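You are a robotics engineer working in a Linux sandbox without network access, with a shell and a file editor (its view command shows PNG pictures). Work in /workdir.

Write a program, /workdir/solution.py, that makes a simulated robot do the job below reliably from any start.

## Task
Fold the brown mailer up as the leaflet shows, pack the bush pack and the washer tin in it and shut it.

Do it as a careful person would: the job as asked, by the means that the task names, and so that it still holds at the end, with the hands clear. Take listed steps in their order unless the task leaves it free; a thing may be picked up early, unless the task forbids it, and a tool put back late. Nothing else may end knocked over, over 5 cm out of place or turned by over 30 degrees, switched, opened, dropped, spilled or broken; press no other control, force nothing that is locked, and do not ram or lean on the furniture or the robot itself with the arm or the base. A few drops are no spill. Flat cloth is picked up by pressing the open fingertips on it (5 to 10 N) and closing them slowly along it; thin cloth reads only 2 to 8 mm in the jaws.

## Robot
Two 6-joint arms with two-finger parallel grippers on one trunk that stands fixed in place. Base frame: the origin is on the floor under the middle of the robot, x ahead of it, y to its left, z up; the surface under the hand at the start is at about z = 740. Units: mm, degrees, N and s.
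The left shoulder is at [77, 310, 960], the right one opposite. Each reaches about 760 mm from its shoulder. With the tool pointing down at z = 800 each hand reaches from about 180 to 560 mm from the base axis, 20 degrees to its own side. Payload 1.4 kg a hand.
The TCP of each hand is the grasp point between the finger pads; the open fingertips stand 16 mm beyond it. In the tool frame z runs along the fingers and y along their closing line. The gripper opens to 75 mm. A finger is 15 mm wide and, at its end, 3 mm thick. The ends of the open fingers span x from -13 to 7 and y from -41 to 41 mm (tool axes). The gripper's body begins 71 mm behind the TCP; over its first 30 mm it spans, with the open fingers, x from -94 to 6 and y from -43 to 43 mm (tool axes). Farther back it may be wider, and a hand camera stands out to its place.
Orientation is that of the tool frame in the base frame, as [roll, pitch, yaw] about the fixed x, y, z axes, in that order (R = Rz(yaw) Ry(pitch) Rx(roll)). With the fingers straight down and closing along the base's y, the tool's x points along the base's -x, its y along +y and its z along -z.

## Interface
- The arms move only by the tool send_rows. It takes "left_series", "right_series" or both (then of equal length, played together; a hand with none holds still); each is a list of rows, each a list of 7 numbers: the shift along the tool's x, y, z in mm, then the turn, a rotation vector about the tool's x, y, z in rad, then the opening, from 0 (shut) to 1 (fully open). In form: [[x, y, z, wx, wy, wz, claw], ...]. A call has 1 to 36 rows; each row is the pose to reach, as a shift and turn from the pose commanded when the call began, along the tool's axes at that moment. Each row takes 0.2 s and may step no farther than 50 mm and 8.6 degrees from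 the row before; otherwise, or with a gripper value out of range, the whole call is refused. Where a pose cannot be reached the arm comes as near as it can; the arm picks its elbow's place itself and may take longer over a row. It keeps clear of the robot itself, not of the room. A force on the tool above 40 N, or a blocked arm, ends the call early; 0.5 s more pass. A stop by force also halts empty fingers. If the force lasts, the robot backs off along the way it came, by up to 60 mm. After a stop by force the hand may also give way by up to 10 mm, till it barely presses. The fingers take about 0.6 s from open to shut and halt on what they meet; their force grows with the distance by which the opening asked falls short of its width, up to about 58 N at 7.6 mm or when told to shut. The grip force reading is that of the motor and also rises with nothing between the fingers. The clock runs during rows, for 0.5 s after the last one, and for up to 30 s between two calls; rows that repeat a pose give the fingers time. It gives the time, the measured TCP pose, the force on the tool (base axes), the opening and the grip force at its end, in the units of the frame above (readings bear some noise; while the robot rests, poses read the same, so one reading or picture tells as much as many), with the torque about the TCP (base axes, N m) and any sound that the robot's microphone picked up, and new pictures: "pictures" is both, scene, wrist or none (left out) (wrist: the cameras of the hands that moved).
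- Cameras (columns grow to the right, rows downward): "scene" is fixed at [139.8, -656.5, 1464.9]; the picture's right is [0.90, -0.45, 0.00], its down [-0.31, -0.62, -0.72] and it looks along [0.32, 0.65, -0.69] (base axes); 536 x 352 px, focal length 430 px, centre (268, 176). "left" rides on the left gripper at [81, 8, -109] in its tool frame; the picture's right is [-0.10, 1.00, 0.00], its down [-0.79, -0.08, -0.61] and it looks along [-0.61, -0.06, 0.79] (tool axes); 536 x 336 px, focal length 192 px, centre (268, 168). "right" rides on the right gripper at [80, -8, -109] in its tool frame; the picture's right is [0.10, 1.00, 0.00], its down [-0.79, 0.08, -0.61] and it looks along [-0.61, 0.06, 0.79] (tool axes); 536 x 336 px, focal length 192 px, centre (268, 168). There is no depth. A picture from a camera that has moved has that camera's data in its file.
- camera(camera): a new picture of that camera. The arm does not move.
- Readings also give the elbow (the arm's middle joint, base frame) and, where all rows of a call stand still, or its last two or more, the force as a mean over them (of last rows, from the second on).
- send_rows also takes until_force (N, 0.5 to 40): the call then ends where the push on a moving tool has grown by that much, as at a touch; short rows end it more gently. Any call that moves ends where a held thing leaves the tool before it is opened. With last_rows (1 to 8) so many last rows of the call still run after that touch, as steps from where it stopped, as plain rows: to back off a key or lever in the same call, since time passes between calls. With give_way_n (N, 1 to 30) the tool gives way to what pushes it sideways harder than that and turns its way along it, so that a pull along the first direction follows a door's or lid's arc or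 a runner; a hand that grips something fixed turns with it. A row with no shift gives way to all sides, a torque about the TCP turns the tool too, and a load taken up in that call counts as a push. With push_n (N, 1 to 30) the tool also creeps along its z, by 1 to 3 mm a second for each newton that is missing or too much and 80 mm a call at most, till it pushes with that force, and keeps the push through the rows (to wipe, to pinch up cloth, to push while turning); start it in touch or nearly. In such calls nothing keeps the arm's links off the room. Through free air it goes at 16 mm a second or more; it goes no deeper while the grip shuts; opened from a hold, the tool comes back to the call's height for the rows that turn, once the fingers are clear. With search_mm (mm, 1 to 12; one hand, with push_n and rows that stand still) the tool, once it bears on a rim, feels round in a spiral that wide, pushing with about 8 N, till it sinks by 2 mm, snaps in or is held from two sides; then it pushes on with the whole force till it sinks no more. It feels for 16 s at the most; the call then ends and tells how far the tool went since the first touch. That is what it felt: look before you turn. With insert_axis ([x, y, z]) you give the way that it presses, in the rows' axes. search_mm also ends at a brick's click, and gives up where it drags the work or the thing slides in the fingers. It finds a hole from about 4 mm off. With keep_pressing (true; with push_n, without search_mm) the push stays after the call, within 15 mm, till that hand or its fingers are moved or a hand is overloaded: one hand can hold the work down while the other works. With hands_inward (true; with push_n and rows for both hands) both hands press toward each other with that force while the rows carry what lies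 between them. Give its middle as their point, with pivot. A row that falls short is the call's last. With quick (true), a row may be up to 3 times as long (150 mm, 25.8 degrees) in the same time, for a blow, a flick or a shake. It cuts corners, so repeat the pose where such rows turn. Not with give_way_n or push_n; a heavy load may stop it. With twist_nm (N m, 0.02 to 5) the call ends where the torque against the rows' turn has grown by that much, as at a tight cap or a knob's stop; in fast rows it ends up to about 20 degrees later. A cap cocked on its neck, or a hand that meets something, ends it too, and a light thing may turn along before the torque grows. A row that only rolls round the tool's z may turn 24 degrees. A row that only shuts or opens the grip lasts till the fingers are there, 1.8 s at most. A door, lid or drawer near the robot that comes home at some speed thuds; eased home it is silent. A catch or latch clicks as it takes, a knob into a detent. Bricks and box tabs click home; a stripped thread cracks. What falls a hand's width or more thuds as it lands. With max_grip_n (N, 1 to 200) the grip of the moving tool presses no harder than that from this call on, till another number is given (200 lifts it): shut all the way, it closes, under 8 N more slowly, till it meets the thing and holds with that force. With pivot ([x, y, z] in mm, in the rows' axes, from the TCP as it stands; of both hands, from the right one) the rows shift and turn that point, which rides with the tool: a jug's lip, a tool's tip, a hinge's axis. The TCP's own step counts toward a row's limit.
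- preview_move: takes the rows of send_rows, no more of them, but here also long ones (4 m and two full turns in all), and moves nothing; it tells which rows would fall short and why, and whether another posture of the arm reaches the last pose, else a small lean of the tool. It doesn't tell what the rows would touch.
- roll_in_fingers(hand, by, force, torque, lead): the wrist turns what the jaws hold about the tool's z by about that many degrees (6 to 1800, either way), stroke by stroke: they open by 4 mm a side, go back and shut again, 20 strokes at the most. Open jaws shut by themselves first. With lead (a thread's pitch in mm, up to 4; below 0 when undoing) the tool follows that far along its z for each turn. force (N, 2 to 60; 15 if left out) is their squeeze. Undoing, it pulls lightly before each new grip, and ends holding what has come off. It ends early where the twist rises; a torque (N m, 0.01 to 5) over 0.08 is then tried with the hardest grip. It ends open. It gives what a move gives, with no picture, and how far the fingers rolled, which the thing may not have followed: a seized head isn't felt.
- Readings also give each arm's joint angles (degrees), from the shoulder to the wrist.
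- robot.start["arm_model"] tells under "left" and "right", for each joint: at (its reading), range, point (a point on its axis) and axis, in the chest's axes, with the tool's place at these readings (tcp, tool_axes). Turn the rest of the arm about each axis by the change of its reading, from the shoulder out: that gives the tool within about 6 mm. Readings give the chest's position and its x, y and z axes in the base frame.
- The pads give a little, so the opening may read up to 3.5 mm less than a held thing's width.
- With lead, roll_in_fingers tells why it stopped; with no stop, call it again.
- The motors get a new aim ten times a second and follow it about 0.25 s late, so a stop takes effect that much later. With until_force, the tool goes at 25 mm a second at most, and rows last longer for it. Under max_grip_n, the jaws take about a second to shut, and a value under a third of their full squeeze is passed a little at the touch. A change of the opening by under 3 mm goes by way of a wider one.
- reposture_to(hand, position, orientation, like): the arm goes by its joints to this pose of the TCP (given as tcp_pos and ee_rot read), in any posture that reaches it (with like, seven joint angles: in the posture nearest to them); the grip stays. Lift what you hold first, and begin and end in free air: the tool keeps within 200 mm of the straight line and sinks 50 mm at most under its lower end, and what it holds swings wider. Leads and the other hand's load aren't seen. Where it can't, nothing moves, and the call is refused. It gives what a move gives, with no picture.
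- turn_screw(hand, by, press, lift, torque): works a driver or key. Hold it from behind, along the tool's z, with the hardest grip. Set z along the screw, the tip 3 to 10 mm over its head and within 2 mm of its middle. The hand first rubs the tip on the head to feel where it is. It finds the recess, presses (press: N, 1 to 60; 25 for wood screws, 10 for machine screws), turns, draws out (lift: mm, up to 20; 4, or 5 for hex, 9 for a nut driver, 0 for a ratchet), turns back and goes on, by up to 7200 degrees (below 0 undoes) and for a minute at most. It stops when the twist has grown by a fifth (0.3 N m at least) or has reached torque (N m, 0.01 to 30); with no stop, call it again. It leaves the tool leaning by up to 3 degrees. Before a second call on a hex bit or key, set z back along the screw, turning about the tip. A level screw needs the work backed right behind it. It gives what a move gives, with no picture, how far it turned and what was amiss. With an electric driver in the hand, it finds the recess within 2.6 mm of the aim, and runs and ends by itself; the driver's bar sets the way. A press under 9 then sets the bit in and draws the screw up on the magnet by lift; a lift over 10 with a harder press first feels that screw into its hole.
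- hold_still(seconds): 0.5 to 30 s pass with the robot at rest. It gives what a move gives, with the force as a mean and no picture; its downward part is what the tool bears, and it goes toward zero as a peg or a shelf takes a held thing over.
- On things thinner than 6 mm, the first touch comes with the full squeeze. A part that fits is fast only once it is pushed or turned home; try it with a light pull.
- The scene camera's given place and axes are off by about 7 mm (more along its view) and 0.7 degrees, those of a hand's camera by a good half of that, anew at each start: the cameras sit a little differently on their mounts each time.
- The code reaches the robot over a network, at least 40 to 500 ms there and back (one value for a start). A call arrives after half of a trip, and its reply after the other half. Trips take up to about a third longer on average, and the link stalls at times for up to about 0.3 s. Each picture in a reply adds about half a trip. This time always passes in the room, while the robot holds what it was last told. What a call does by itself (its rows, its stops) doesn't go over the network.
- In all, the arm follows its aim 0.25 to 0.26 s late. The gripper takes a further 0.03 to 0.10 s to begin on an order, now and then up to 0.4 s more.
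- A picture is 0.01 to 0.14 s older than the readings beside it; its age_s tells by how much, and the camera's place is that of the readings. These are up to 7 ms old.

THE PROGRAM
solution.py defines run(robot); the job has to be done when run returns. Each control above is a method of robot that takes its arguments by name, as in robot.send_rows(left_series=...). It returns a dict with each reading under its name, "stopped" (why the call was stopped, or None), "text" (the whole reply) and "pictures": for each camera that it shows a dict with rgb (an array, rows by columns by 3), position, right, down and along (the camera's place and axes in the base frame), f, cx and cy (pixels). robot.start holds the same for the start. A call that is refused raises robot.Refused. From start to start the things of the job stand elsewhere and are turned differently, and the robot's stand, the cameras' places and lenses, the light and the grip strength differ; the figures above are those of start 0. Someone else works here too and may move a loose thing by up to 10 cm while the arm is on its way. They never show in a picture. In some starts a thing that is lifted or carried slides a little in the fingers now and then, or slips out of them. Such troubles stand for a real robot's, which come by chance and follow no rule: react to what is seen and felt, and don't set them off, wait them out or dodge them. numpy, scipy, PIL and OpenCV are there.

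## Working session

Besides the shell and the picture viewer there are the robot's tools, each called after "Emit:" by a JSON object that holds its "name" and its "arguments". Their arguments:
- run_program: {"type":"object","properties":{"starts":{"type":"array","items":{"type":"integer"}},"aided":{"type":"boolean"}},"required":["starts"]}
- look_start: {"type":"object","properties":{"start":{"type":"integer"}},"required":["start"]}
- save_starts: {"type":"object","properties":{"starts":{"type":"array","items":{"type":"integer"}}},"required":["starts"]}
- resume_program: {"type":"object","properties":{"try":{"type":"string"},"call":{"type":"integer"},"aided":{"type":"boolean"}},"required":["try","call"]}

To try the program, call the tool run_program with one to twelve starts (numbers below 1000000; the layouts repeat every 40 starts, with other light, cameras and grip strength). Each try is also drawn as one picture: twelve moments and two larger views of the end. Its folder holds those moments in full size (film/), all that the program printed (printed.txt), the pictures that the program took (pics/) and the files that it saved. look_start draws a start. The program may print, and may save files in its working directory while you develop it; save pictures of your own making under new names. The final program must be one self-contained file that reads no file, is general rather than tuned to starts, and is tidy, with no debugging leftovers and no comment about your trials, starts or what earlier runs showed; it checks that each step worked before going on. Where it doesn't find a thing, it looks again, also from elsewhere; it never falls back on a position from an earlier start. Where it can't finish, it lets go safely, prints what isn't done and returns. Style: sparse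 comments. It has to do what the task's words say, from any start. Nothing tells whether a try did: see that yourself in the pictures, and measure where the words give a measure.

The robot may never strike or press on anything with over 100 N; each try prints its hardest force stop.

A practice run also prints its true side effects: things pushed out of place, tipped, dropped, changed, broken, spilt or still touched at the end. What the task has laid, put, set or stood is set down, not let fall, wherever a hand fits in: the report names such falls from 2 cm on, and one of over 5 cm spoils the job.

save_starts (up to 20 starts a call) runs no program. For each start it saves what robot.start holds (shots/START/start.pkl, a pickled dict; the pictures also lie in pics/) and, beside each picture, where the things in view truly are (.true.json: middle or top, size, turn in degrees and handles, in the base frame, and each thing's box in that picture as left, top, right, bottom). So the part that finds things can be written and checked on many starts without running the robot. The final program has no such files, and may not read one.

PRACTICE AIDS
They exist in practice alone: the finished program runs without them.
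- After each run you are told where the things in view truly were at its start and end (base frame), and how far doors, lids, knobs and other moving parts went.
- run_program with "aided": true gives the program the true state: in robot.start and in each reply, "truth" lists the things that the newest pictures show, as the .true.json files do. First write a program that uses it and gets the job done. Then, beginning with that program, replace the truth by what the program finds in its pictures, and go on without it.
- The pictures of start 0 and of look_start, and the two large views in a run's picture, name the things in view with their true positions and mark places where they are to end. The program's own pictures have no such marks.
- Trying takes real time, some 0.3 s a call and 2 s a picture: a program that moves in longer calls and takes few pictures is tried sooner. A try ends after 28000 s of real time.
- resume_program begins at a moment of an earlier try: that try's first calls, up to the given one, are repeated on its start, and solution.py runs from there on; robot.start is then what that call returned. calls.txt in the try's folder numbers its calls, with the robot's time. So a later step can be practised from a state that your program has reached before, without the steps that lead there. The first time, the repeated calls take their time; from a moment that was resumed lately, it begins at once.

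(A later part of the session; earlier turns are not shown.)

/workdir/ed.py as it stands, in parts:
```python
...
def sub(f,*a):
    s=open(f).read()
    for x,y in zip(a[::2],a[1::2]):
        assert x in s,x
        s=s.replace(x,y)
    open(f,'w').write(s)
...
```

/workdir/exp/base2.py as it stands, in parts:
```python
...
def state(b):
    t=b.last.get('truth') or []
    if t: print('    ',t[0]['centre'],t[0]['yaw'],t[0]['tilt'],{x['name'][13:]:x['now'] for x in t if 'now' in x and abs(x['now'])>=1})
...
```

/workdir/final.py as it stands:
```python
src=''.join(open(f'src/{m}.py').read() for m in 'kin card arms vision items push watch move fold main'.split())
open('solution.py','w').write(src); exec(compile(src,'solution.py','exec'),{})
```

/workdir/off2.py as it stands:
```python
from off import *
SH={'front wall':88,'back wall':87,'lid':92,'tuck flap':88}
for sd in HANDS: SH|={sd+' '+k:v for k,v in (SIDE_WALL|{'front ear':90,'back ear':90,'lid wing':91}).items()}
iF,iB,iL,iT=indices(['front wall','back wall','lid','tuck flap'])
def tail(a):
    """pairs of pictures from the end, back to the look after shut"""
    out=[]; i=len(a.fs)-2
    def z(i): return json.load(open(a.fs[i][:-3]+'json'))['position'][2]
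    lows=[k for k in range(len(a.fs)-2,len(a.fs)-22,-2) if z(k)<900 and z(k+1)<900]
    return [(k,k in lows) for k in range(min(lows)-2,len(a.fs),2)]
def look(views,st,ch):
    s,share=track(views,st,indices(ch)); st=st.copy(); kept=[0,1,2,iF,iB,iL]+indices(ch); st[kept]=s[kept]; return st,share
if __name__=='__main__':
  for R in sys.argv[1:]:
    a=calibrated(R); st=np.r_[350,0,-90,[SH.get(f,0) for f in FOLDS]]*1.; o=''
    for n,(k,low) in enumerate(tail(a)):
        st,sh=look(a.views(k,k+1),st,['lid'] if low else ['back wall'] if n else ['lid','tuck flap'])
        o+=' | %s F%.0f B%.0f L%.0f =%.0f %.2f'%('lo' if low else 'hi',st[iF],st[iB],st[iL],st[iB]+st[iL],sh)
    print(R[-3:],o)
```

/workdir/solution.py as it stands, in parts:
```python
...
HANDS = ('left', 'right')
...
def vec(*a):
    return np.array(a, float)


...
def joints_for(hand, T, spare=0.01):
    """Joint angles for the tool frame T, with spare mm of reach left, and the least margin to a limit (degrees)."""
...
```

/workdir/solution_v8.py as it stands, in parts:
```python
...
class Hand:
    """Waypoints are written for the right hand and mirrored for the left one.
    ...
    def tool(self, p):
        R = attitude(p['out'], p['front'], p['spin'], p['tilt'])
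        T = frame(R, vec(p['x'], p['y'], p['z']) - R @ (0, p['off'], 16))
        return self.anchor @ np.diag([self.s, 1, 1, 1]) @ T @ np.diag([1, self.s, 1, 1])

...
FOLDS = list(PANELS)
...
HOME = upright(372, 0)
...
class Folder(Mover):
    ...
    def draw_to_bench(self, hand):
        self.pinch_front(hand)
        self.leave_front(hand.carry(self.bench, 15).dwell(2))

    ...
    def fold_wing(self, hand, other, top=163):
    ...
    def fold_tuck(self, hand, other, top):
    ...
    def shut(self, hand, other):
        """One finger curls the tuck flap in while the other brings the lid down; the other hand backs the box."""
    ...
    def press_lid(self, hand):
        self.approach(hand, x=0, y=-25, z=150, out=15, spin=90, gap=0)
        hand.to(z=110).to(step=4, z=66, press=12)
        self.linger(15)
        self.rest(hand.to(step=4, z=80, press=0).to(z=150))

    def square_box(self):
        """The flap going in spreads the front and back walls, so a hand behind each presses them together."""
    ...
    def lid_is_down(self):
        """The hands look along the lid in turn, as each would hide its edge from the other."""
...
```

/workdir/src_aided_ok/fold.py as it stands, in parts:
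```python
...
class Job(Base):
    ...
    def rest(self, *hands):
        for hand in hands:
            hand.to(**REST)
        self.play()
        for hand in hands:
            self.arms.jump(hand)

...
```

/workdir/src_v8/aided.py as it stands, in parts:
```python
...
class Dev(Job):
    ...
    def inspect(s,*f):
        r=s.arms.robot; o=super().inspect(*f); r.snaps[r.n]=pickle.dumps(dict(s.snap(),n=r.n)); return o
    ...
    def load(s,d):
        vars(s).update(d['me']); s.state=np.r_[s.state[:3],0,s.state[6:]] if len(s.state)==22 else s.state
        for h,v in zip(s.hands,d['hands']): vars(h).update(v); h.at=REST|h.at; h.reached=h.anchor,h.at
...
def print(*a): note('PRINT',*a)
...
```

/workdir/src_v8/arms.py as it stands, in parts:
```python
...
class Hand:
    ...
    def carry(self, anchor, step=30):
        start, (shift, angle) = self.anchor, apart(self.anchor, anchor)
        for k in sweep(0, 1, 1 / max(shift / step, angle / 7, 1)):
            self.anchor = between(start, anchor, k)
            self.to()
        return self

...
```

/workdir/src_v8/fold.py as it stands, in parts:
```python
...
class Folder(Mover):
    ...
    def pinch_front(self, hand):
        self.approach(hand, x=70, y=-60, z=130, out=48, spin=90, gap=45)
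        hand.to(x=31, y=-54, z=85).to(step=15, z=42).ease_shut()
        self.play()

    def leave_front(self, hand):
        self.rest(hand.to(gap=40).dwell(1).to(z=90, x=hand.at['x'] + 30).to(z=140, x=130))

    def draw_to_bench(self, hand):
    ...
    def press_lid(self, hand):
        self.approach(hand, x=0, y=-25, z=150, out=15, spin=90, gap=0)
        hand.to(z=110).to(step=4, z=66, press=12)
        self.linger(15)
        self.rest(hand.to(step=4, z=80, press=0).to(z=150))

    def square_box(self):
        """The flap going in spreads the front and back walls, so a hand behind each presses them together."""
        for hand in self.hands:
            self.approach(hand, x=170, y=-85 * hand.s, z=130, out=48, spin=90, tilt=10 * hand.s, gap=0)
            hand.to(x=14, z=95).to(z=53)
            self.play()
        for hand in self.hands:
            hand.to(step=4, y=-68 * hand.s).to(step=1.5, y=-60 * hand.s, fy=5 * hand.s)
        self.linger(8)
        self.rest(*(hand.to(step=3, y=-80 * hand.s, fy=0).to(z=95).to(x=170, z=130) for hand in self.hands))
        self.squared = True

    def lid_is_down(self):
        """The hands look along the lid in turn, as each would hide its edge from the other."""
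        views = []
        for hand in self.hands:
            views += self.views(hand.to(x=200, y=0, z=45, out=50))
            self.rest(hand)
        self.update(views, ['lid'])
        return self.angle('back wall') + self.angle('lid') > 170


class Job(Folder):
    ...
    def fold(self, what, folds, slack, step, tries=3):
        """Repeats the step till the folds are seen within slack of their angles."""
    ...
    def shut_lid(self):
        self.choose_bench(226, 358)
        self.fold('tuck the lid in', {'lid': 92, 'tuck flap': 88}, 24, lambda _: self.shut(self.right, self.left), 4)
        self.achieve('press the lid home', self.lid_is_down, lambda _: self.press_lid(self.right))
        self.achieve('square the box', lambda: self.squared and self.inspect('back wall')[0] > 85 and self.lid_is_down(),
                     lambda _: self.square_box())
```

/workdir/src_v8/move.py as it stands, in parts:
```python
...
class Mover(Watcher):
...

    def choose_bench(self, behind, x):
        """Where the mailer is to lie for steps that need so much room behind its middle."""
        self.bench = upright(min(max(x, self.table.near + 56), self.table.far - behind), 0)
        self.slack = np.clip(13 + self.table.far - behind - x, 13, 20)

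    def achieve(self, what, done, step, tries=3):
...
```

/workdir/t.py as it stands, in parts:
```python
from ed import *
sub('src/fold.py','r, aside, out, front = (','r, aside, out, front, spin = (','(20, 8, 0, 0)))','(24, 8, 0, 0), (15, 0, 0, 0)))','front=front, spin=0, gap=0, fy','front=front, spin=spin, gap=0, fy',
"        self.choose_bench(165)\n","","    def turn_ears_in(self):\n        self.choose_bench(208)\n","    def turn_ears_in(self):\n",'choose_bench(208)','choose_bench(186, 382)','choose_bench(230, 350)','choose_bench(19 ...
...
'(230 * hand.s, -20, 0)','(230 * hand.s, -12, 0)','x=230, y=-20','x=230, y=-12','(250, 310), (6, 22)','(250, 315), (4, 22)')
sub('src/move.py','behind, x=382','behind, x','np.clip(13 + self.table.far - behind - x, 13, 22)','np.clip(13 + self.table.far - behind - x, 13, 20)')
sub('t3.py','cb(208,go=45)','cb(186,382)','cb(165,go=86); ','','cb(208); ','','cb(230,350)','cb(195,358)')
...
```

```bash
cd /workdir && cp solution_v8.py solution.py && cat chk.py; cat > chk2.py <<'E'
from off2 import *
class A(Arms):
    def __init__(s): s.left,s.right=s.hands=[Hand(n,HOME) for n in HANDS]; s.m={}
    def note(s,h,p,anchor):
        keep=h.anchor; h.anchor=anchor; q,m=joints_for(h.name,h.tool(p)); h.anchor=keep
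        s.m[h.name]=min(s.m.get(h.name,(99,)),(round(m),q.round().astype(int).tolist()))
    def play(s,**k):
        for h in s.hands:
            for T,(a,p) in h.rows: s.note(h,p,a)
            h.rows=[]
    def jump(s,h,**c): h.at=dict(h.at,**c)
    def wait(s,t): pass
    def tip(s,h): return vec(*[h.at[k] for k in 'xyz'])+(0,6,2)
class J(Job):
    def __init__(s,x):
        s.arms=A(); s.left,s.right=s.hands=s.arms.hands; s.state=np.r_[x,0,-90,[(SH|{'lid':0,'tuck flap':45}).get(f,0) for f in FOLDS]]*1.; s.bench=s.pose
    def views(s,*h): s.play(); return []
    def update(s,*a): pass
for st in ('shut(j.right,j.left)','press_lid(j.right)','square_box()','lid_is_down()','draw_to_bench(j.right)','fold_tuck(j.right,j.left,76)','fold_wing(j.right,j.left)'):
    print(st)
    for x in (358,385,400,415,430):
        j=J(x); eval('j.'+st); print('  ',x,j.arms.m)
E
python3 chk2.py
```

```text
import glob,pickle,re,sys
g={};exec(''.join(open(f'src/{m}.py').read() for m in 'kin card arms vision items push watch move fold'.split()),g);globals().update(g)
np.set_printoptions(precision=1,suppress=True,linewidth=200)
def pose(p,r): return frame(Rotation.from_euler('xyz',r,degrees=True).as_matrix(),p)
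def slack(h,T):
    s=SIDE[h];x,z=T[:3,0],T[:3,2];w=T[:3,3]-166.3*z-44*x-vec(60,300*s,960);yaw=np.arctan2(w[1],w[0]);out=vec(np.cos(yaw),np.sin(yaw),0)
    pitch=np.arctan2(-z@out,-z[2]);return 264+np.hypot(245,60)-np.hypot(w@out-20+74*np.sin(pitch),w[2]+74*np.cos(pitch))
res=[]
for f in sorted(sum((glob.glob(f'runs/{r}_start*/out.txt') for r in sys.argv[1:]),[])):
    if 'get_ready' not in open(f).read(): continue
    L=pickle.load(open(f[:-7]+'log.pkl','rb')); sent={}; tag=f.split('/')[1].replace('_start','s')
    for l in L:
        a=l['args']
        if l['call']=='reposture_to': sent[a['hand']]=pose(a['position'],a['orientation'])
        if l['call']=='send_rows':
            for h in HANDS:
                if h+'_series' in a:
                    Ts=[sent[h]@frame(expm(r[3:6]),r[:3]) for r in a[h+'_series']]; R=pose(l[h+'_tcp_pos'],l[h+'_ee_rot'])
                    qs=np.array([joints_for(h,T)[0] for T in Ts])
                    res.append((round(min(slack(h,T) for T in Ts),1),tag,l['n'],h[0],'push' if 'push_n' in a else '',round(slack(h,R),1),(R-Ts[-1])[:3,3].round().tolist(),round(apart(R,Ts[-1])[1],1),round(min((qs-JOINT_LO).min(),(JOINT_HI-qs).min()),1)))
                    sent[h]=R if l['stopped'] else Ts[-1]
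res0=res
for r in sorted(res)[:14]: print(*r)
print()
for r in sorted(res,key=lambda r:r[-1])[:6]: print(*r)
print()
for r in sorted([r for r in res if r[4]],key=lambda r:r[-1])[:6]: print(*r)
print()
for r in res:
    if r[1]=='078s250' and 97<=r[2]<=101: print(*r)
shut(j.right,j.left)
   358 {'left': (12, [-9, 8, 98, 76, 75, -9]), 'right': (12, [-9, 8, 98, 76, 75, -9])}
   385 {'left': (5, [-3, 66, 51, 83, 36, -19]), 'right': (11, [-8, 14, 91, 77, 75, -8])}
   400 {'left': (-1, [-3, 73, 39, 89, 36, -19]), 'right': (10, [-8, 17, 87, 78, 75, -8])}
   415 {'left': (-16, [-3, 85, 14, 102, 36, -19]), 'right': (6, [34, 48, 36, 76, 74, -55])}
   430 {'left': (-31, [-2, 85, 14, 101, 36, -18]), 'right': (-6, [33, 59, 14, 86, 74, -56])}
press_lid(j.right)
   358 {'right': (12, [-9, 8, 98, 76, 75, -9])}
   385 {'right': (11, [-8, 14, 91, 77, 75, -8])}
   400 {'right': (10, [-8, 17, 87, 78, 75, -8])}
   415 {'right': (9, [-7, 20, 83, 79, 75, -8])}
   430 {'right': (8, [-7, 24, 78, 80, 75, -7])}
square_box()
   358 {'left': (12, [-9, 8, 98, 76, 75, -9]), 'right': (12, [-9, 8, 98, 76, 75, -9])}
   385 {'left': (11, [-8, 14, 91, 77, 75, -8]), 'right': (11, [-8, 14, 91, 77, 75, -8])}
   400 {'left': (10, [-8, 17, 87, 78, 75, -8]), 'right': (10, [-8, 17, 87, 78, 75, -8])}
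   415 {'left': (9, [-7, 20, 83, 79, 75, -8]), 'right': (9, [-7, 20, 83, 79, 75, -8])}
   430 {'left': (7, [-3, 33, 71, 81, 67, -26]), 'right': (8, [-7, 24, 78, 80, 75, -7])}
lid_is_down()
   358 {'left': (12, [-8, 11, 95, 76, 75, -9]), 'right': (12, [-8, 11, 95, 76, 75, -9])}
   385 {'left': (12, [-8, 11, 95, 76, 75, -9]), 'right': (12, [-8, 11, 95, 76, 75, -9])}
   400 {'left': (12, [-8, 11, 95, 76, 75, -9]), 'right': (12, [-8, 11, 95, 76, 75, -9])}
   415 {'left': (12, [-8, 11, 95, 76, 75, -9]), 'right': (12, [-8, 11, 95, 76, 75, -9])}
   430 {'left': (12, [-8, 11, 95, 76, 75, -9]), 'right': (12, [-8, 11, 95, 76, 75, -9])}
draw_to_bench(j.right)
   358 {'right': (12, [-9, 8, 98, 76, 75, -9])}
   385 {'right': (11, [-8, 14, 91, 77, 75, -8])}
   400 {'right': (10, [-8, 17, 87, 78, 75, -8])}
   415 {'right': (9, [-7, 20, 83, 79, 75, -8])}
   430 {'right': (8, [-7, 24, 78, 80, 75, -7])}
fold_tuck(j.right,j.left,76)
   358 {'left': (12, [-9, 8, 98, 76, 75, -9]), 'right': (7, [29, 23, 157, -81, 59, -82])}
   385 {'left': (11, [-8, 14, 91, 77, 75, -8]), 'right': (9, [-4, 18, 85, 79, 68, -25])}
   400 {'left': (10, [-8, 17, 87, 78, 75, -8]), 'right': (7, [-1, 24, 77, 81, 63, -36])}
   415 {'left': (9, [-7, 20, 83, 79, 75, -8]), 'right': (5, [0, 29, 69, 83, 61, -42])}
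   430 {'left': (8, [-7, 24, 78, 80, 75, -7]), 'right': (2, [1, 36, 59, 86, 57, -54])}
fold_wing(j.right,j.left)
   358 {'left': (11, [-6, 11, 95, 77, 71, -20]), 'right': (12, [-9, 8, 98, 76, 75, -9])}
   385 {'left': (9, [-4, 18, 85, 79, 68, -25]), 'right': (11, [-8, 14, 91, 77, 75, -8])}
   400 {'left': (7, [-1, 24, 77, 81, 63, -36]), 'right': (10, [-8, 17, 87, 78, 75, -8])}
   415 {'left': (5, [0, 29, 69, 83, 61, -42]), 'right': (9, [-7, 20, 83, 79, 75, -8])}
   430 {'left': (2, [1, 36, 59, 86, 57, -54]), 'right': (7, [-8, 71, 44, 81, 29, 13])}
```

```bash
cd /workdir && python3 - <<'E'
from ed import *
sub('src/move.py','def choose_bench(self, behind, x):','def choose_bench(self, behind, x, slack=20):','behind - x, 13, 20)','behind - x, 13, slack)')
sub('src/fold.py','''            self.play()
        for hand in self.hands:
            hand.to(step=4, y=-68 * hand.s).to(step=1.5, y=-60 * hand.s, fy=5 * hand.s)
''','''            self.play()
        self.state[0] = max(self.state[0], self.table.near + 78)
        for hand in self.hands:
            hand.to(step=4, y=-68 * hand.s).to(step=1.5, y=-60 * hand.s, fy=5 * hand.s).carry(self.pose, 5)
''',
'"""The flap going in spreads the front and back walls, so a hand behind each presses them together."""',
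'"""Presses together the walls that the flap has spread, and so slides the box clear of the table\'s edge."""',
'''        self.rest(hand.to(step=4, z=80, press=0).to(z=150))

''','''        self.rest(hand.to(step=4, z=80, press=0).to(z=150))
        self.squared = False

''',
'''    def lid_is_down(self):''','''    def clear_of_edge(self):
        self.inspect()
        return self.state[0] > self.table.near + 60

    def lid_is_down(self):''',
'choose_bench(226, 358)','choose_bench(226, 358, slack=13)',
'''        self.achieve('press the lid home',''','''        self.achieve('slide the box onto the table', self.clear_of_edge, lambda _: self.square_box())
        self.achieve('press the lid home',''')
import pickle
d=pickle.loads(pickle.load(open('runs/086_start432/snaps.pkl','rb'))[543]); s=dict(); s[543]=pickle.dumps(d)
d['me']['state'][[0,1,2,6,7]]=336,-6,-88,86,88; s[566]=pickle.dumps(d); pickle.dump(s,open('runs/086_start432/snaps.pkl','wb'))
E
sed -n 564,568p runs/086_start432/calls.txt; python3 mk.py 86s432:566 'park(L)' 'park(R)' '+shut_lid()'
```

```text
564 1092.8 s hold_still
565 1093.0 s camera
566 1093.2 s camera
567 1096.0 s send_rows
568 1097.1 s hold_still
runs/086_start432/
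```

Emit:
{"name": "resume_program", "arguments": {"try": "086_start432", "call": 566, "aided": true}}

```text
start 432: the program ran to its end; ended at 1166 s after 45 calls; force stops 0; side effects: none; picture: runs/089_start432/film.png
truly, at the start (base frame, mm): brown mailer middle [450.0, -125.0, 741.0], turned 24.0 degrees; bush pack middle [443.0, 304.0, 750.0], turned 71.0 degrees; brown mailer inside top [449.0, -121.0, 743.0], turned 24.0 degrees; washer tin middle [427.0, -416.0, 749.0], turned -143.0 degrees; brown mailer tuck flap middle [347.0, 105.0, 741.0], turned to -0.0 degrees (shut 90.0, open 0.0); brown mailer lid middle [380.0, 31.0, 741.0], turned to -0.0 degrees (shut 90.0, open 0.0); brown mailer left lid wing middle [288.0, -10.0, 741.0], turned to 0.0 degrees (shut 90.0, open 0.0); brown mailer right lid wing middle [472.0, 73.0, 741.0], turned to 0.0 degrees (shut 90.0, open 0.0); brown mailer left wall top middle [307.0, -189.0, 741.0], turned to -0.0 degrees (shut 90.0, open 0.0); brown mailer left inner wall middle [275.0, -204.0, 741.0], turned to -0.0 degrees (shut 90.0, open 0.0); brown mailer back wall middle [415.0, -46.0, 741.0], turned to -0.0 degrees (shut 90.0, open 0.0); brown mailer left outer wall middle [340.0, -175.0, 741.0], turned to -0.0 degrees (shut 90.0, open 0.0); brown mailer left back ear middle [316.0, -92.0, 741.0], turned to 0.0 degrees (shut 90.0, open 0.0); brown mailer left front ear middle [386.0, -247.0, 741.0], turned to -0.0 degrees (shut 90.0, open 0.0); brown mailer right back ear middle [515.0, -3.0, 741.0], turned to 0.0 degrees (shut 90.0, open 0.0); brown mailer front wall middle [485.0, -204.0, 741.0], turned to -0.0 degrees (shut 90.0, open 0.0)
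truly, at the end (base frame, mm): brown mailer left wall top middle [374.0, 91.0, 807.0], turned to 85.2 degrees (shut 90.0, open 0.0); brown mailer right wall top middle [420.0, -73.0, 807.0], turned to 81.8 degrees (shut 90.0, open 0.0); brown mailer left outer wall middle [373.0, 94.0, 774.0], turned to 89.6 degrees (shut 90.0, open 0.0); brown mailer left inner wall middle [375.0, 87.0, 775.0], turned to 94.1 degrees (shut 90.0, open 0.0); sealing sleeve middle [473.0, 460.0, 749.0], turned -90.0 degrees; brown mailer right outer wall middle [421.0, -77.0, 774.0], turned to 89.6 degrees (shut 90.0, open 0.0); brown mailer right inner wall middle [419.0, -70.0, 776.0], turned to 97.5 degrees (shut 90.0, open 0.0); sealing sleeve middle [469.0, 520.0, 749.0], turned -90.0 degrees; test nipple middle [542.0, 480.0, 766.0], turned -90.0 degrees; brown mailer lid middle [397.0, 9.0, 805.0], turned to 90.8 degrees (shut 90.0, open 0.0); brown mailer front wall middle [345.0, -6.0, 774.0], turned to 89.2 degrees (shut 90.0, open 0.0); blanking slide middle [541.0, 565.0, 799.0], turned -90.0 degrees; test nipple middle [590.0, 480.0, 766.0], turned -90.0 degrees; sealing sleeve middle [473.0, 580.0, 749.0], turned -90.0 degrees; nipple holder middle [590.0, 480.0, 750.0], turned -90.0 degrees; blanking slide middle [589.0, 565.0, 799.0], turned -90.0 degrees
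truly, parts that move: brown mailer tuck flap turns from 90 (shut) to 0 (open) degrees: -0 at the start, -0 to 99.9 on the way, 87.8 at the end; brown mailer lid turns from 90 (shut) to 0 (open) degrees: -0 at the start, -0 to 91.6 on the way, 90.8 at the end; brown mailer left lid wing turns from 90 (shut) to 0 (open) degrees: 0 at the start, 0 to 94.9 on the way, 94.9 at the end; brown mailer right lid wing turns from 90 (shut) to 0 (open) degrees: 0 at the start, 0 to 94.7 on the way, 94.6 at the end; brown mailer left wall top turns from 90 (shut) to 0 (open) degrees: -0 at the start, -0 to 85.3 on the way, 85.2 at the end; brown mailer left inner wall turns from 90 (shut) to 0 (open) degrees: -0 at the start, -0 to 94.1 on the way, 94.1 at the end; brown mailer back wall turns from 90 (shut) to 0 (open) degrees: -0 at the start, -0 to 91.2 on the way, 91.1 at the end; brown mailer left outer wall turns from 90 (shut) to 0 (open) degrees: -0 at the start, -0 to 89.6 on the way, 89.6 at the end
```

```bash
cd /workdir && cat runs/089*/out.txt
```

```text
== park(L) @ 566 t 1093
== park(R) @ 568 t 1095
== +shut_lid() @ 570 t 1098
-- tuck the lid in
573 look 0.72 F83 B83 Lid92 Tk88 rfe90 rbe90 rO90 rT82 rI98 rW95 lfe90 lbe90 lO90 lT85 lI94 lW95 | err [335,-6,-88] B=89 Lid=84 lT=80 lI=100
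-- slide the box onto the table
577 look 0.79 B91 | err [333,-7,-88] lT=80 lI=100
  578 (327.2 1.5 -0.1 y-87.2 t0)  | l e[0,-1,2] F[0,0,2] op0
  579 (327.2 1.5 -0.1 y-87.2 t0)  | r e[0,-1,1] F[1,0,3] op0
  580 (396.3 8.4 0.2 y-74.5 t0) F89 | l e[4,-11,-4] F[1,-3,0] op0 | r e[2,8,2] F[2,-5,1] op0
587 look 0.94  | err [405,1,-76] Lid=83 lT=80 lI=100
-- press the lid home
-- square the box
600 look 0.92  | err [407,2,-75] Lid=82 lT=80 lI=100
== end @ 611 t 1166
```

View /workdir/runs/089_start432/film.png

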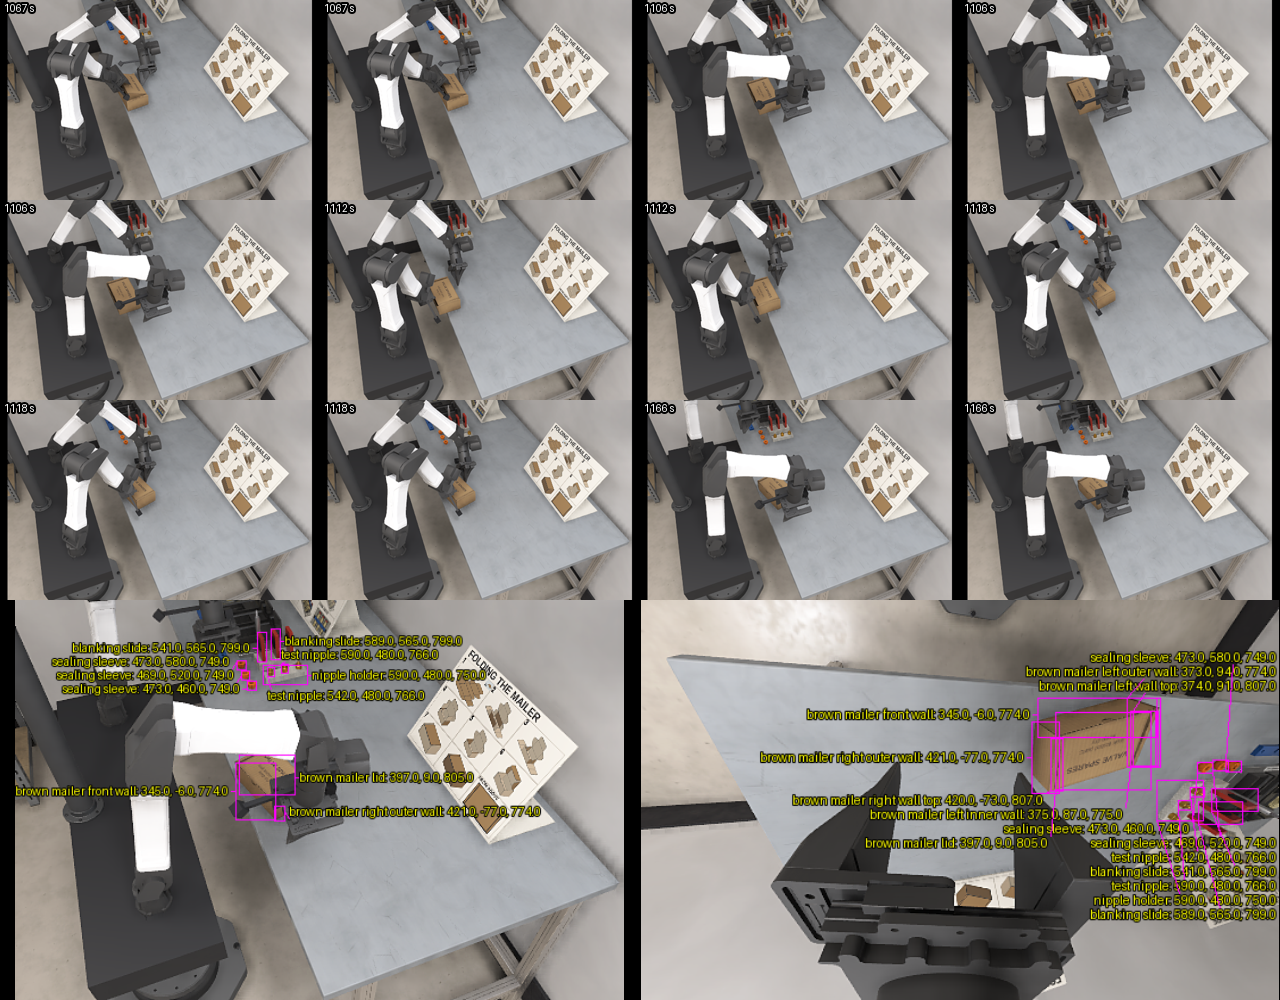

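```bash
cd /workdir && python3 -c "
from ed import *
sub('src/fold.py','hand.to(x=14, z=95).to(z=53)','hand.to(x=14 * hand.s, z=95).to(z=53)')
sub('chk2.py','s.bench=s.pose','s.bench=s.pose; s.table=type(\"T\",(),dict(near=200))')
" && python3 chk2.py | grep -A5 square_box; python3 mk.py 86s432:566 'park(L)' 'park(R)' '+shut_lid()'
```

```text
square_box()
   358 {'left': (12, [-9, 8, 98, 76, 75, -9]), 'right': (12, [-9, 8, 98, 76, 75, -9])}
   385 {'left': (11, [-8, 14, 91, 77, 75, -8]), 'right': (11, [-8, 14, 91, 77, 75, -8])}
   400 {'left': (10, [-8, 17, 87, 78, 75, -8]), 'right': (10, [-8, 17, 87, 78, 75, -8])}
   415 {'left': (9, [-7, 20, 83, 79, 75, -8]), 'right': (9, [-7, 20, 83, 79, 75, -8])}
   430 {'left': (7, [-3, 33, 71, 81, 67, -26]), 'right': (8, [-7, 24, 78, 80, 75, -7])}
runs/086_start432/
```

Emit:
{"name": "resume_program", "arguments": {"try": "086_start432", "call": 566, "aided": true}}

```text
start 432: the program ran to its end; ended at 1165 s after 45 calls; force stops 0; side effects: none; picture: runs/090_start432/film.png
truly, at the start (base frame, mm): brown mailer middle [450.0, -125.0, 741.0], turned 24.0 degrees; bush pack middle [443.0, 304.0, 750.0], turned 71.0 degrees; brown mailer inside top [449.0, -121.0, 743.0], turned 24.0 degrees; washer tin middle [427.0, -416.0, 749.0], turned -143.0 degrees; brown mailer tuck flap middle [347.0, 105.0, 741.0], turned to -0.0 degrees (shut 90.0, open 0.0); brown mailer lid middle [380.0, 31.0, 741.0], turned to -0.0 degrees (shut 90.0, open 0.0); brown mailer left lid wing middle [288.0, -10.0, 741.0], turned to 0.0 degrees (shut 90.0, open 0.0); brown mailer right lid wing middle [472.0, 73.0, 741.0], turned to 0.0 degrees (shut 90.0, open 0.0); brown mailer left wall top middle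 [307.0, -189.0, 741.0], turned to -0.0 degrees (shut 90.0, open 0.0); brown mailer left inner wall middle [275.0, -204.0, 741.0], turned to -0.0 degrees (shut 90.0, open 0.0); brown mailer back wall middle [415.0, -46.0, 741.0], turned to -0.0 degrees (shut 90.0, open 0.0); brown mailer left outer wall middle [340.0, -175.0, 741.0], turned to -0.0 degrees (shut 90.0, open 0.0); brown mailer left back ear middle [316.0, -92.0, 741.0], turned to 0.0 degrees (shut 90.0, open 0.0); brown mailer left front ear middle [386.0, -247.0, 741.0], turned to -0.0 degrees (shut 90.0, open 0.0); brown mailer right back ear middle [515.0, -3.0, 741.0], turned to 0.0 degrees (shut 90.0, open 0.0); brown mailer front wall middle [485.0, -204.0, 741.0], turned to -0.0 degrees (shut 90.0, open 0.0)
truly, at the end (base frame, mm): brown mailer left wall top middle [386.0, 91.0, 807.0], turned to 85.2 degrees (shut 90.0, open 0.0); brown mailer right wall top middle [408.0, -78.0, 807.0], turned to 81.8 degrees (shut 90.0, open 0.0); brown mailer left outer wall middle [386.0, 94.0, 774.0], turned to 89.6 degrees (shut 90.0, open 0.0); brown mailer right outer wall middle [409.0, -81.0, 774.0], turned to 89.6 degrees (shut 90.0, open 0.0); brown mailer left inner wall middle [386.0, 87.0, 775.0], turned to 94.1 degrees (shut 90.0, open 0.0); sealing sleeve middle [473.0, 460.0, 749.0], turned -90.0 degrees; brown mailer right inner wall middle [408.0, -74.0, 776.0], turned to 97.5 degrees (shut 90.0, open 0.0); sealing sleeve middle [469.0, 520.0, 749.0], turned -90.0 degrees; test nipple middle [542.0, 480.0, 766.0], turned -90.0 degrees; brown mailer lid middle [397.0, 7.0, 805.0], turned to 90.9 degrees (shut 90.0, open 0.0); brown mailer front wall middle [343.0, -1.0, 774.0], turned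 to 89.2 degrees (shut 90.0, open 0.0); blanking slide middle [541.0, 565.0, 799.0], turned -90.0 degrees; test nipple middle [590.0, 480.0, 766.0], turned -90.0 degrees; sealing sleeve middle [473.0, 580.0, 749.0], turned -90.0 degrees; nipple holder middle [590.0, 480.0, 750.0], turned -90.0 degrees; blanking slide middle [589.0, 565.0, 799.0], turned -90.0 degrees
truly, parts that move: brown mailer tuck flap turns from 90 (shut) to 0 (open) degrees: -0 at the start, -0 to 87.8 on the way, 87.8 at the end; brown mailer lid turns from 90 (shut) to 0 (open) degrees: -0 at the start, -0 to 91.6 on the way, 90.9 at the end; brown mailer left lid wing turns from 90 (shut) to 0 (open) degrees: 0 at the start, 0 to 94.9 on the way, 94.9 at the end; brown mailer right lid wing turns from 90 (shut) to 0 (open) degrees: 0 at the start, 0 to 0 on the way, 0 at the end; brown mailer left wall top turns from 90 (shut) to 0 (open) degrees: -0 at the start, -0 to 85.2 on the way, 85.2 at the end; brown mailer left inner wall turns from 90 (shut) to 0 (open) degrees: -0 at the start, -0 to 94.1 on the way, 94.1 at the end; brown mailer back wall turns from 90 (shut) to 0 (open) degrees: -0 at the start, -0 to 91.2 on the way, 91.2 at the end; brown mailer left outer wall turns from 90 (shut) to 0 (open) degrees: -0 at the start, -0 to 89.6 on the way, 89.6 at the end
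```

```bash
cd /workdir && cat runs/090*/out.txt
```

```text
== park(L) @ 566 t 1093
== park(R) @ 568 t 1095
== +shut_lid() @ 570 t 1098
-- tuck the lid in
573 look 0.73 F83 B83 Lid92 Tk88 rfe90 rbe90 rO90 rT82 rI98 rW94 lfe90 lbe90 lO90 lT85 lI94 lW95 | err [335,-6,-88] B=89 Lid=84 lT=80 lI=100
-- slide the box onto the table
577 look 0.78 B91 | err [334,-6,-88] lT=80 lI=100
  578  | l e[0,-1,2] F[0,0,2] op0
  579  | r e[-1,-1,1] F[0,0,3] op0
  580 F89 | l e[3,-8,-4] F[2,-3,1] op0 | r e[0,5,3] F[3,-8,3] op0
587 look 0.88  | err [406,-1,-84] Lid=83 lT=80 lI=100
-- press the lid home
-- square the box
600 look 0.93  | err [406,-1,-84] Lid=83 lT=80 lI=100
== end @ 611 t 1165
```

```bash
cd /workdir && python3 final.py && cp solution.py solution_v9.py && cp -r src src_v9 && diff solution_v8.py solution.py; awk 'length>130' solution.py
```

```text
951c951
<     def choose_bench(self, behind, x):
---
>     def choose_bench(self, behind, x, slack=20):
954c954
<         self.slack = np.clip(13 + self.table.far - behind - x, 13, 20)
---
>         self.slack = np.clip(13 + self.table.far - behind - x, 13, slack)
1488a1489
>         self.squared = False
1491c1492
<         """The flap going in spreads the front and back walls, so a hand behind each presses them together."""
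---
>         """Presses together the walls that the flap has spread, and so slides the box clear of the table's edge."""
1494c1495
<             hand.to(x=14, z=95).to(z=53)
---
>             hand.to(x=14 * hand.s, z=95).to(z=53)
1495a1497
>         self.state[0] = max(self.state[0], self.table.near + 78)
1497c1499
<             hand.to(step=4, y=-68 * hand.s).to(step=1.5, y=-60 * hand.s, fy=5 * hand.s)
---
>             hand.to(step=4, y=-68 * hand.s).to(step=1.5, y=-60 * hand.s, fy=5 * hand.s).carry(self.pose, 5)
1501a1504,1507
>     def clear_of_edge(self):
>         self.inspect()
>         return self.state[0] > self.table.near + 60
> 
1578c1584
<         self.choose_bench(226, 358)
---
>         self.choose_bench(226, 358, slack=13)
1579a1586
>         self.achieve('slide the box onto the table', self.clear_of_edge, lambda _: self.square_box())
```

Emit:
{"name": "run_program", "arguments": {"starts": [464,472,473,474,452,458,459,461,468,470,475,477]}}

```text
start 464: the program ran to its end; ended at 1138 s after 657 calls; force stops 1, the hardest at 40 N; side effects: none; picture: runs/091_start464/film.png
truly, at the start (base frame, mm): brown mailer middle [522.0, 10.0, 741.0], turned 129.0 degrees; bush pack middle [535.0, 319.0, 750.0], turned 118.0 degrees; brown mailer inside top [519.0, 7.0, 743.0], turned 129.0 degrees; washer tin middle [624.0, -246.0, 749.0], turned 139.0 degrees; brown mailer right inner wall middle [402.0, 160.0, 741.0], turned to 0.0 degrees (shut 90.0, open 0.0); brown mailer right back ear middle [387.0, 41.0, 741.0], turned to 0.0 degrees (shut 90.0, open 0.0); brown mailer right wall top middle [424.0, 132.0, 741.0], turned to 0.0 degrees (shut 90.0, open 0.0); brown mailer right outer wall middle [446.0, 104.0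, 741.0], turned to -0.0 degrees (shut 90.0, open 0.0); brown mailer right lid wing middle [325.0, -19.0, 741.0], turned to 0.0 degrees (shut 90.0, open 0.0); brown mailer right front ear middle [520.0, 148.0, 741.0], turned to -0.0 degrees (shut 90.0, open 0.0); brown mailer back wall middle [454.0, -45.0, 741.0], turned to -0.0 degrees (shut 90.0, open 0.0); brown mailer lid middle [388.0, -97.0, 741.0], turned to -0.0 degrees (shut 90.0, open 0.0); brown mailer tuck flap middle [324.0, -148.0, 741.0], turned to -0.0 degrees (shut 90.0, open 0.0); brown mailer front wall middle [589.0, 63.0, 741.0], turned to 0.0 degrees (shut 90.0, open 0.0); brown mailer left back ear middle [523.0, -129.0, 741.0], turned to 0.0 degrees (shut 90.0, open 0.0); brown mailer left lid wing middle [451.0, -176.0, 741.0], turned to 0.0 degrees (shut 90.0, open 0.0)
truly, at the end (base frame, mm): brown mailer right wall top middle [394.0, -87.0, 807.0], turned to 82.0 degrees (shut 90.0, open 0.0); brown mailer left wall top middle [389.0, 83.0, 807.0], turned to 82.7 degrees (shut 90.0, open 0.0); brown mailer right outer wall middle [394.0, -91.0, 774.0], turned to 89.6 degrees (shut 90.0, open 0.0); brown mailer right inner wall middle [394.0, -83.0, 775.0], turned to 97.3 degrees (shut 90.0, open 0.0); brown mailer left outer wall middle [389.0, 86.0, 774.0], turned to 89.6 degrees (shut 90.0, open 0.0); brown mailer left inner wall middle [389.0, 79.0, 775.0], turned to 96.7 degrees (shut 90.0, open 0.0); brown mailer lid middle [392.0, -2.0, 804.0], turned to 91.6 degrees (shut 90.0, open 0.0); brown mailer front wall middle [337.0, -4.0, 774.0], turned to 89.5 degrees (shut 90.0, open 0.0); sealing sleeve middle [473.0, 560.0, 749.0], turned -90.0 degrees; test nipple middle [542.0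, 580.0, 766.0], turned -90.0 degrees; sealing sleeve middle [469.0, 620.0, 749.0], turned -90.0 degrees; test nipple middle [590.0, 580.0, 766.0], turned -90.0 degrees; nipple holder middle [590.0, 580.0, 750.0], turned -90.0 degrees
truly, parts that move: brown mailer right inner wall turns from 90 (shut) to 0 (open) degrees: 0 at the start, 0 to 121.1 on the way, 97.3 at the end; brown mailer right back ear turns from 90 (shut) to 0 (open) degrees: 0 at the start, -27.8 to 153.9 on the way, 89.5 at the end; brown mailer right wall top turns from 90 (shut) to 0 (open) degrees: 0 at the start, 0 to 98.6 on the way, 82 at the end; brown mailer right outer wall turns from 90 (shut) to 0 (open) degrees: -0 at the start, -0.1 to 90.4 on the way, 89.6 at the end; brown mailer right lid wing turns from 90 (shut) to 0 (open) degrees: 0 at the start, 0 to 159 on the way, 93.6 at the end; brown mailer right front ear turns from 90 (shut) to 0 (open) degrees: -0 at the start, -21 to 161.7 on the way, 89.5 at the end; brown mailer back wall turns from 90 (shut) to 0 (open) degrees: -0 at the start, -0 to 148.2 on the way, 90.9 at the end; brown mailer lid turns from 90 (shut) to 0 (open) degrees: -0 at the start, -1.8 to 91.8 on the way, 91.6 at the end
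While trying to lift the back wall: stopped in row 12 (right hand): the force on the tool passed its limit at 40 N (the readings are from after the stop); the commanded pose is now the measured one
The mailer is folded, packed and shut.

start 472: the program ran to its end; ended at 1034 s after 590 calls; force stops 0; side effects: none; picture: runs/091_start472/film.png
truly, at the start (base frame, mm): brown mailer middle [450.0, -125.0, 741.0], turned 24.0 degrees; bush pack middle [443.0, 304.0, 750.0], turned 71.0 degrees; brown mailer inside top [449.0, -121.0, 743.0], turned 24.0 degrees; washer tin middle [427.0, -416.0, 749.0], turned -143.0 degrees; sealing sleeve middle [473.0, 460.0, 749.0], turned -90.0 degrees; sealing sleeve middle [469.0, 520.0, 749.0], turned -90.0 degrees; sealing sleeve middle [473.0, 580.0, 749.0], turned -90.0 degrees; test nipple middle [542.0, 480.0, 766.0], turned -90.0 degrees; test nipple middle [590.0, 480.0, 766.0], turned -90.0 degrees; nipple holder middle [590.0, 480.0, 750.0], turned -90.0 degrees; brown mailer tuck flap middle [347.0, 105.0, 741.0], turned to -0.0 degrees (shut 90.0, open 0.0); slide holder middle [590.0, 565.0, 755.0], turned -90.0 degrees; test nipple middle [638.0, 480.0, 766.0], turned -90.0 degrees; blanking slide middle [637.0, 565.0, 799.0], turned -90.0 degrees; brown mailer left front ear middle [386.0, -247.0, 741.0], turned to -0.0 degrees (shut 90.0, open 0.0); brown mailer left inner wall middle [275.0, -204.0, 741.0], turned to -0.0 degrees (shut 90.0, open 0.0)
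truly, at the end (base frame, mm): brown mailer left wall top middle [381.0, 95.0, 807.0], turned to 79.7 degrees (shut 90.0, open 0.0); brown mailer right wall top middle [394.0, -75.0, 807.0], turned to 82.4 degrees (shut 90.0, open 0.0); brown mailer left outer wall middle [381.0, 98.0, 774.0], turned to 89.7 degrees (shut 90.0, open 0.0); brown mailer left inner wall middle [382.0, 91.0, 776.0], turned to 99.6 degrees (shut 90.0, open 0.0); brown mailer left lid wing middle [384.0, 85.0, 780.0], turned to 94.7 degrees (shut 90.0, open 0.0); brown mailer right outer wall middle [394.0, -78.0, 774.0], turned to 89.6 degrees (shut 90.0, open 0.0); sealing sleeve middle [473.0, 460.0, 749.0], turned -90.0 degrees; brown mailer right inner wall middle [393.0, -71.0, 775.0], turned to 96.9 degrees (shut 90.0, open 0.0); sealing sleeve middle [469.0, 520.0, 749.0], turned -90.0 degrees; test nipple middle [542.0, 480.0, 766.0], turned -90.0 degrees; brown mailer lid middle [389.0, 10.0, 804.0], turned to 92.1 degrees (shut 90.0, open 0.0); brown mailer front wall middle [334.0, 6.0, 774.0], turned to 90.1 degrees (shut 90.0, open 0.0); blanking slide middle [541.0, 565.0, 799.0], turned -90.0 degrees; test nipple middle [590.0, 480.0, 766.0], turned -90.0 degrees; sealing sleeve middle [473.0, 580.0, 749.0], turned -90.0 degrees; nipple holder middle [590.0, 480.0, 750.0], turned -90.0 degrees
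truly, parts that move: brown mailer tuck flap turns from 90 (shut) to 0 (open) degrees: -0 at the start, -0 to 121.2 on the way, 87.4 at the end; brown mailer left front ear turns from 90 (shut) to 0 (open) degrees: -0 at the start, -24 to 161.4 on the way, 89.5 at the end; brown mailer left inner wall turns from 90 (shut) to 0 (open) degrees: -0 at the start, -0 to 117.6 on the way, 99.6 at the end; brown mailer left wall top turns from 90 (shut) to 0 (open) degrees: -0 at the start, -0.7 to 98.3 on the way, 79.7 at the end; brown mailer left outer wall turns from 90 (shut) to 0 (open) degrees: -0 at the start, -0.3 to 90.4 on the way, 89.7 at the end; brown mailer front wall turns from 90 (shut) to 0 (open) degrees: -0 at the start, -0 to 146.8 on the way, 90.1 at the end; brown mailer left back ear turns from 90 (shut) to 0 (open) degrees: 0 at the start, -28.8 to 157.9 on the way, 89.5 at the end; brown mailer back wall turns from 90 (shut) to 0 (open) degrees: -0 at the start, -0 to 148.5 on the way, 90.4 at the end
The mailer is folded, packed and shut.

start 473: the program ran to its end; ended at 973 s after 545 calls; force stops 0; side effects: none; picture: runs/091_start473/film.png
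truly, at the start (base frame, mm): brown mailer middle [446.0, -77.0, 741.0], turned -61.0 degrees; bush pack middle [541.0, 206.0, 750.0], turned -167.0 degrees; brown mailer inside top [450.0, -75.0, 743.0], turned -61.0 degrees; washer tin middle [679.0, -288.0, 749.0], turned 81.0 degrees; brown mailer left inner wall middle [354.0, 91.0, 741.0], turned to 0.0 degrees (shut 90.0, open 0.0); brown mailer left wall top middle [371.0, 61.0, 741.0], turned to 0.0 degrees (shut 90.0, open 0.0); brown mailer left outer wall middle [388.0, 29.0, 741.0], turned to -0.0 degrees (shut 90.0, open 0.0); brown mailer left front ear middle [319.0, -22.0, 741.0], turned to -0.0 degrees (shut 90.0, open 0.0); brown mailer left back ear middle [469.0, 59.0, 741.0], turned to 0.0 degrees (shut 90.0, open 0.0); brown mailer front wall middle [370.0, -118.0, 741.0], turned to 0.0 degrees (shut 90.0, open 0.0); brown mailer left lid wing middle [548.0, 94.0, 741.0], turned to 0.0 degrees (shut 90.0, open 0.0); brown mailer back wall middle [522.0, -36.0, 741.0], turned to -0.0 degrees (shut 90.0, open 0.0); brown mailer lid middle [597.0, 5.0, 741.0], turned to -0.0 degrees (shut 90.0, open 0.0); brown mailer right front ear middle [423.0, -213.0, 741.0], turned to -0.0 degrees (shut 90.0, open 0.0); brown mailer right outer wall middle [504.0, -183.0, 741.0], turned to -0.0 degrees (shut 90.0, open 0.0); brown mailer right back ear middle [573.0, -132.0, 741.0], turned to 0.0 degrees (shut 90.0, open 0.0)
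truly, at the end (base frame, mm): brown mailer left wall top middle [391.0, 78.0, 807.0], turned to 75.1 degrees (shut 90.0, open 0.0); brown mailer right wall top middle [389.0, -92.0, 807.0], turned to 82.9 degrees (shut 90.0, open 0.0); sealing sleeve middle [473.0, 410.0, 749.0], turned -90.0 degrees; brown mailer left outer wall middle [391.0, 81.0, 774.0], turned to 89.8 degrees (shut 90.0, open 0.0); brown mailer right outer wall middle [389.0, -96.0, 774.0], turned to 89.6 degrees (shut 90.0, open 0.0); brown mailer left inner wall middle [391.0, 74.0, 776.0], turned to 104.0 degrees (shut 90.0, open 0.0); brown mailer right inner wall middle [389.0, -89.0, 775.0], turned to 96.4 degrees (shut 90.0, open 0.0); sealing sleeve middle [469.0, 470.0, 749.0], turned -90.0 degrees; test nipple middle [542.0, 430.0, 766.0], turned -90.0 degrees; blanking slide middle [541.0, 515.0, 799.0], turned -90.0 degrees; sealing sleeve middle [473.0, 530.0, 749.0], turned -90.0 degrees; test nipple middle [590.0, 430.0, 766.0], turned -90.0 degrees; brown mailer lid middle [391.0, -7.0, 804.0], turned to 92.2 degrees (shut 90.0, open 0.0); nipple holder middle [590.0, 430.0, 750.0], turned -90.0 degrees; brown mailer front wall middle [336.0, -7.0, 774.0], turned to 90.1 degrees (shut 90.0, open 0.0); blanking slide middle [589.0, 515.0, 799.0], turned -90.0 degrees
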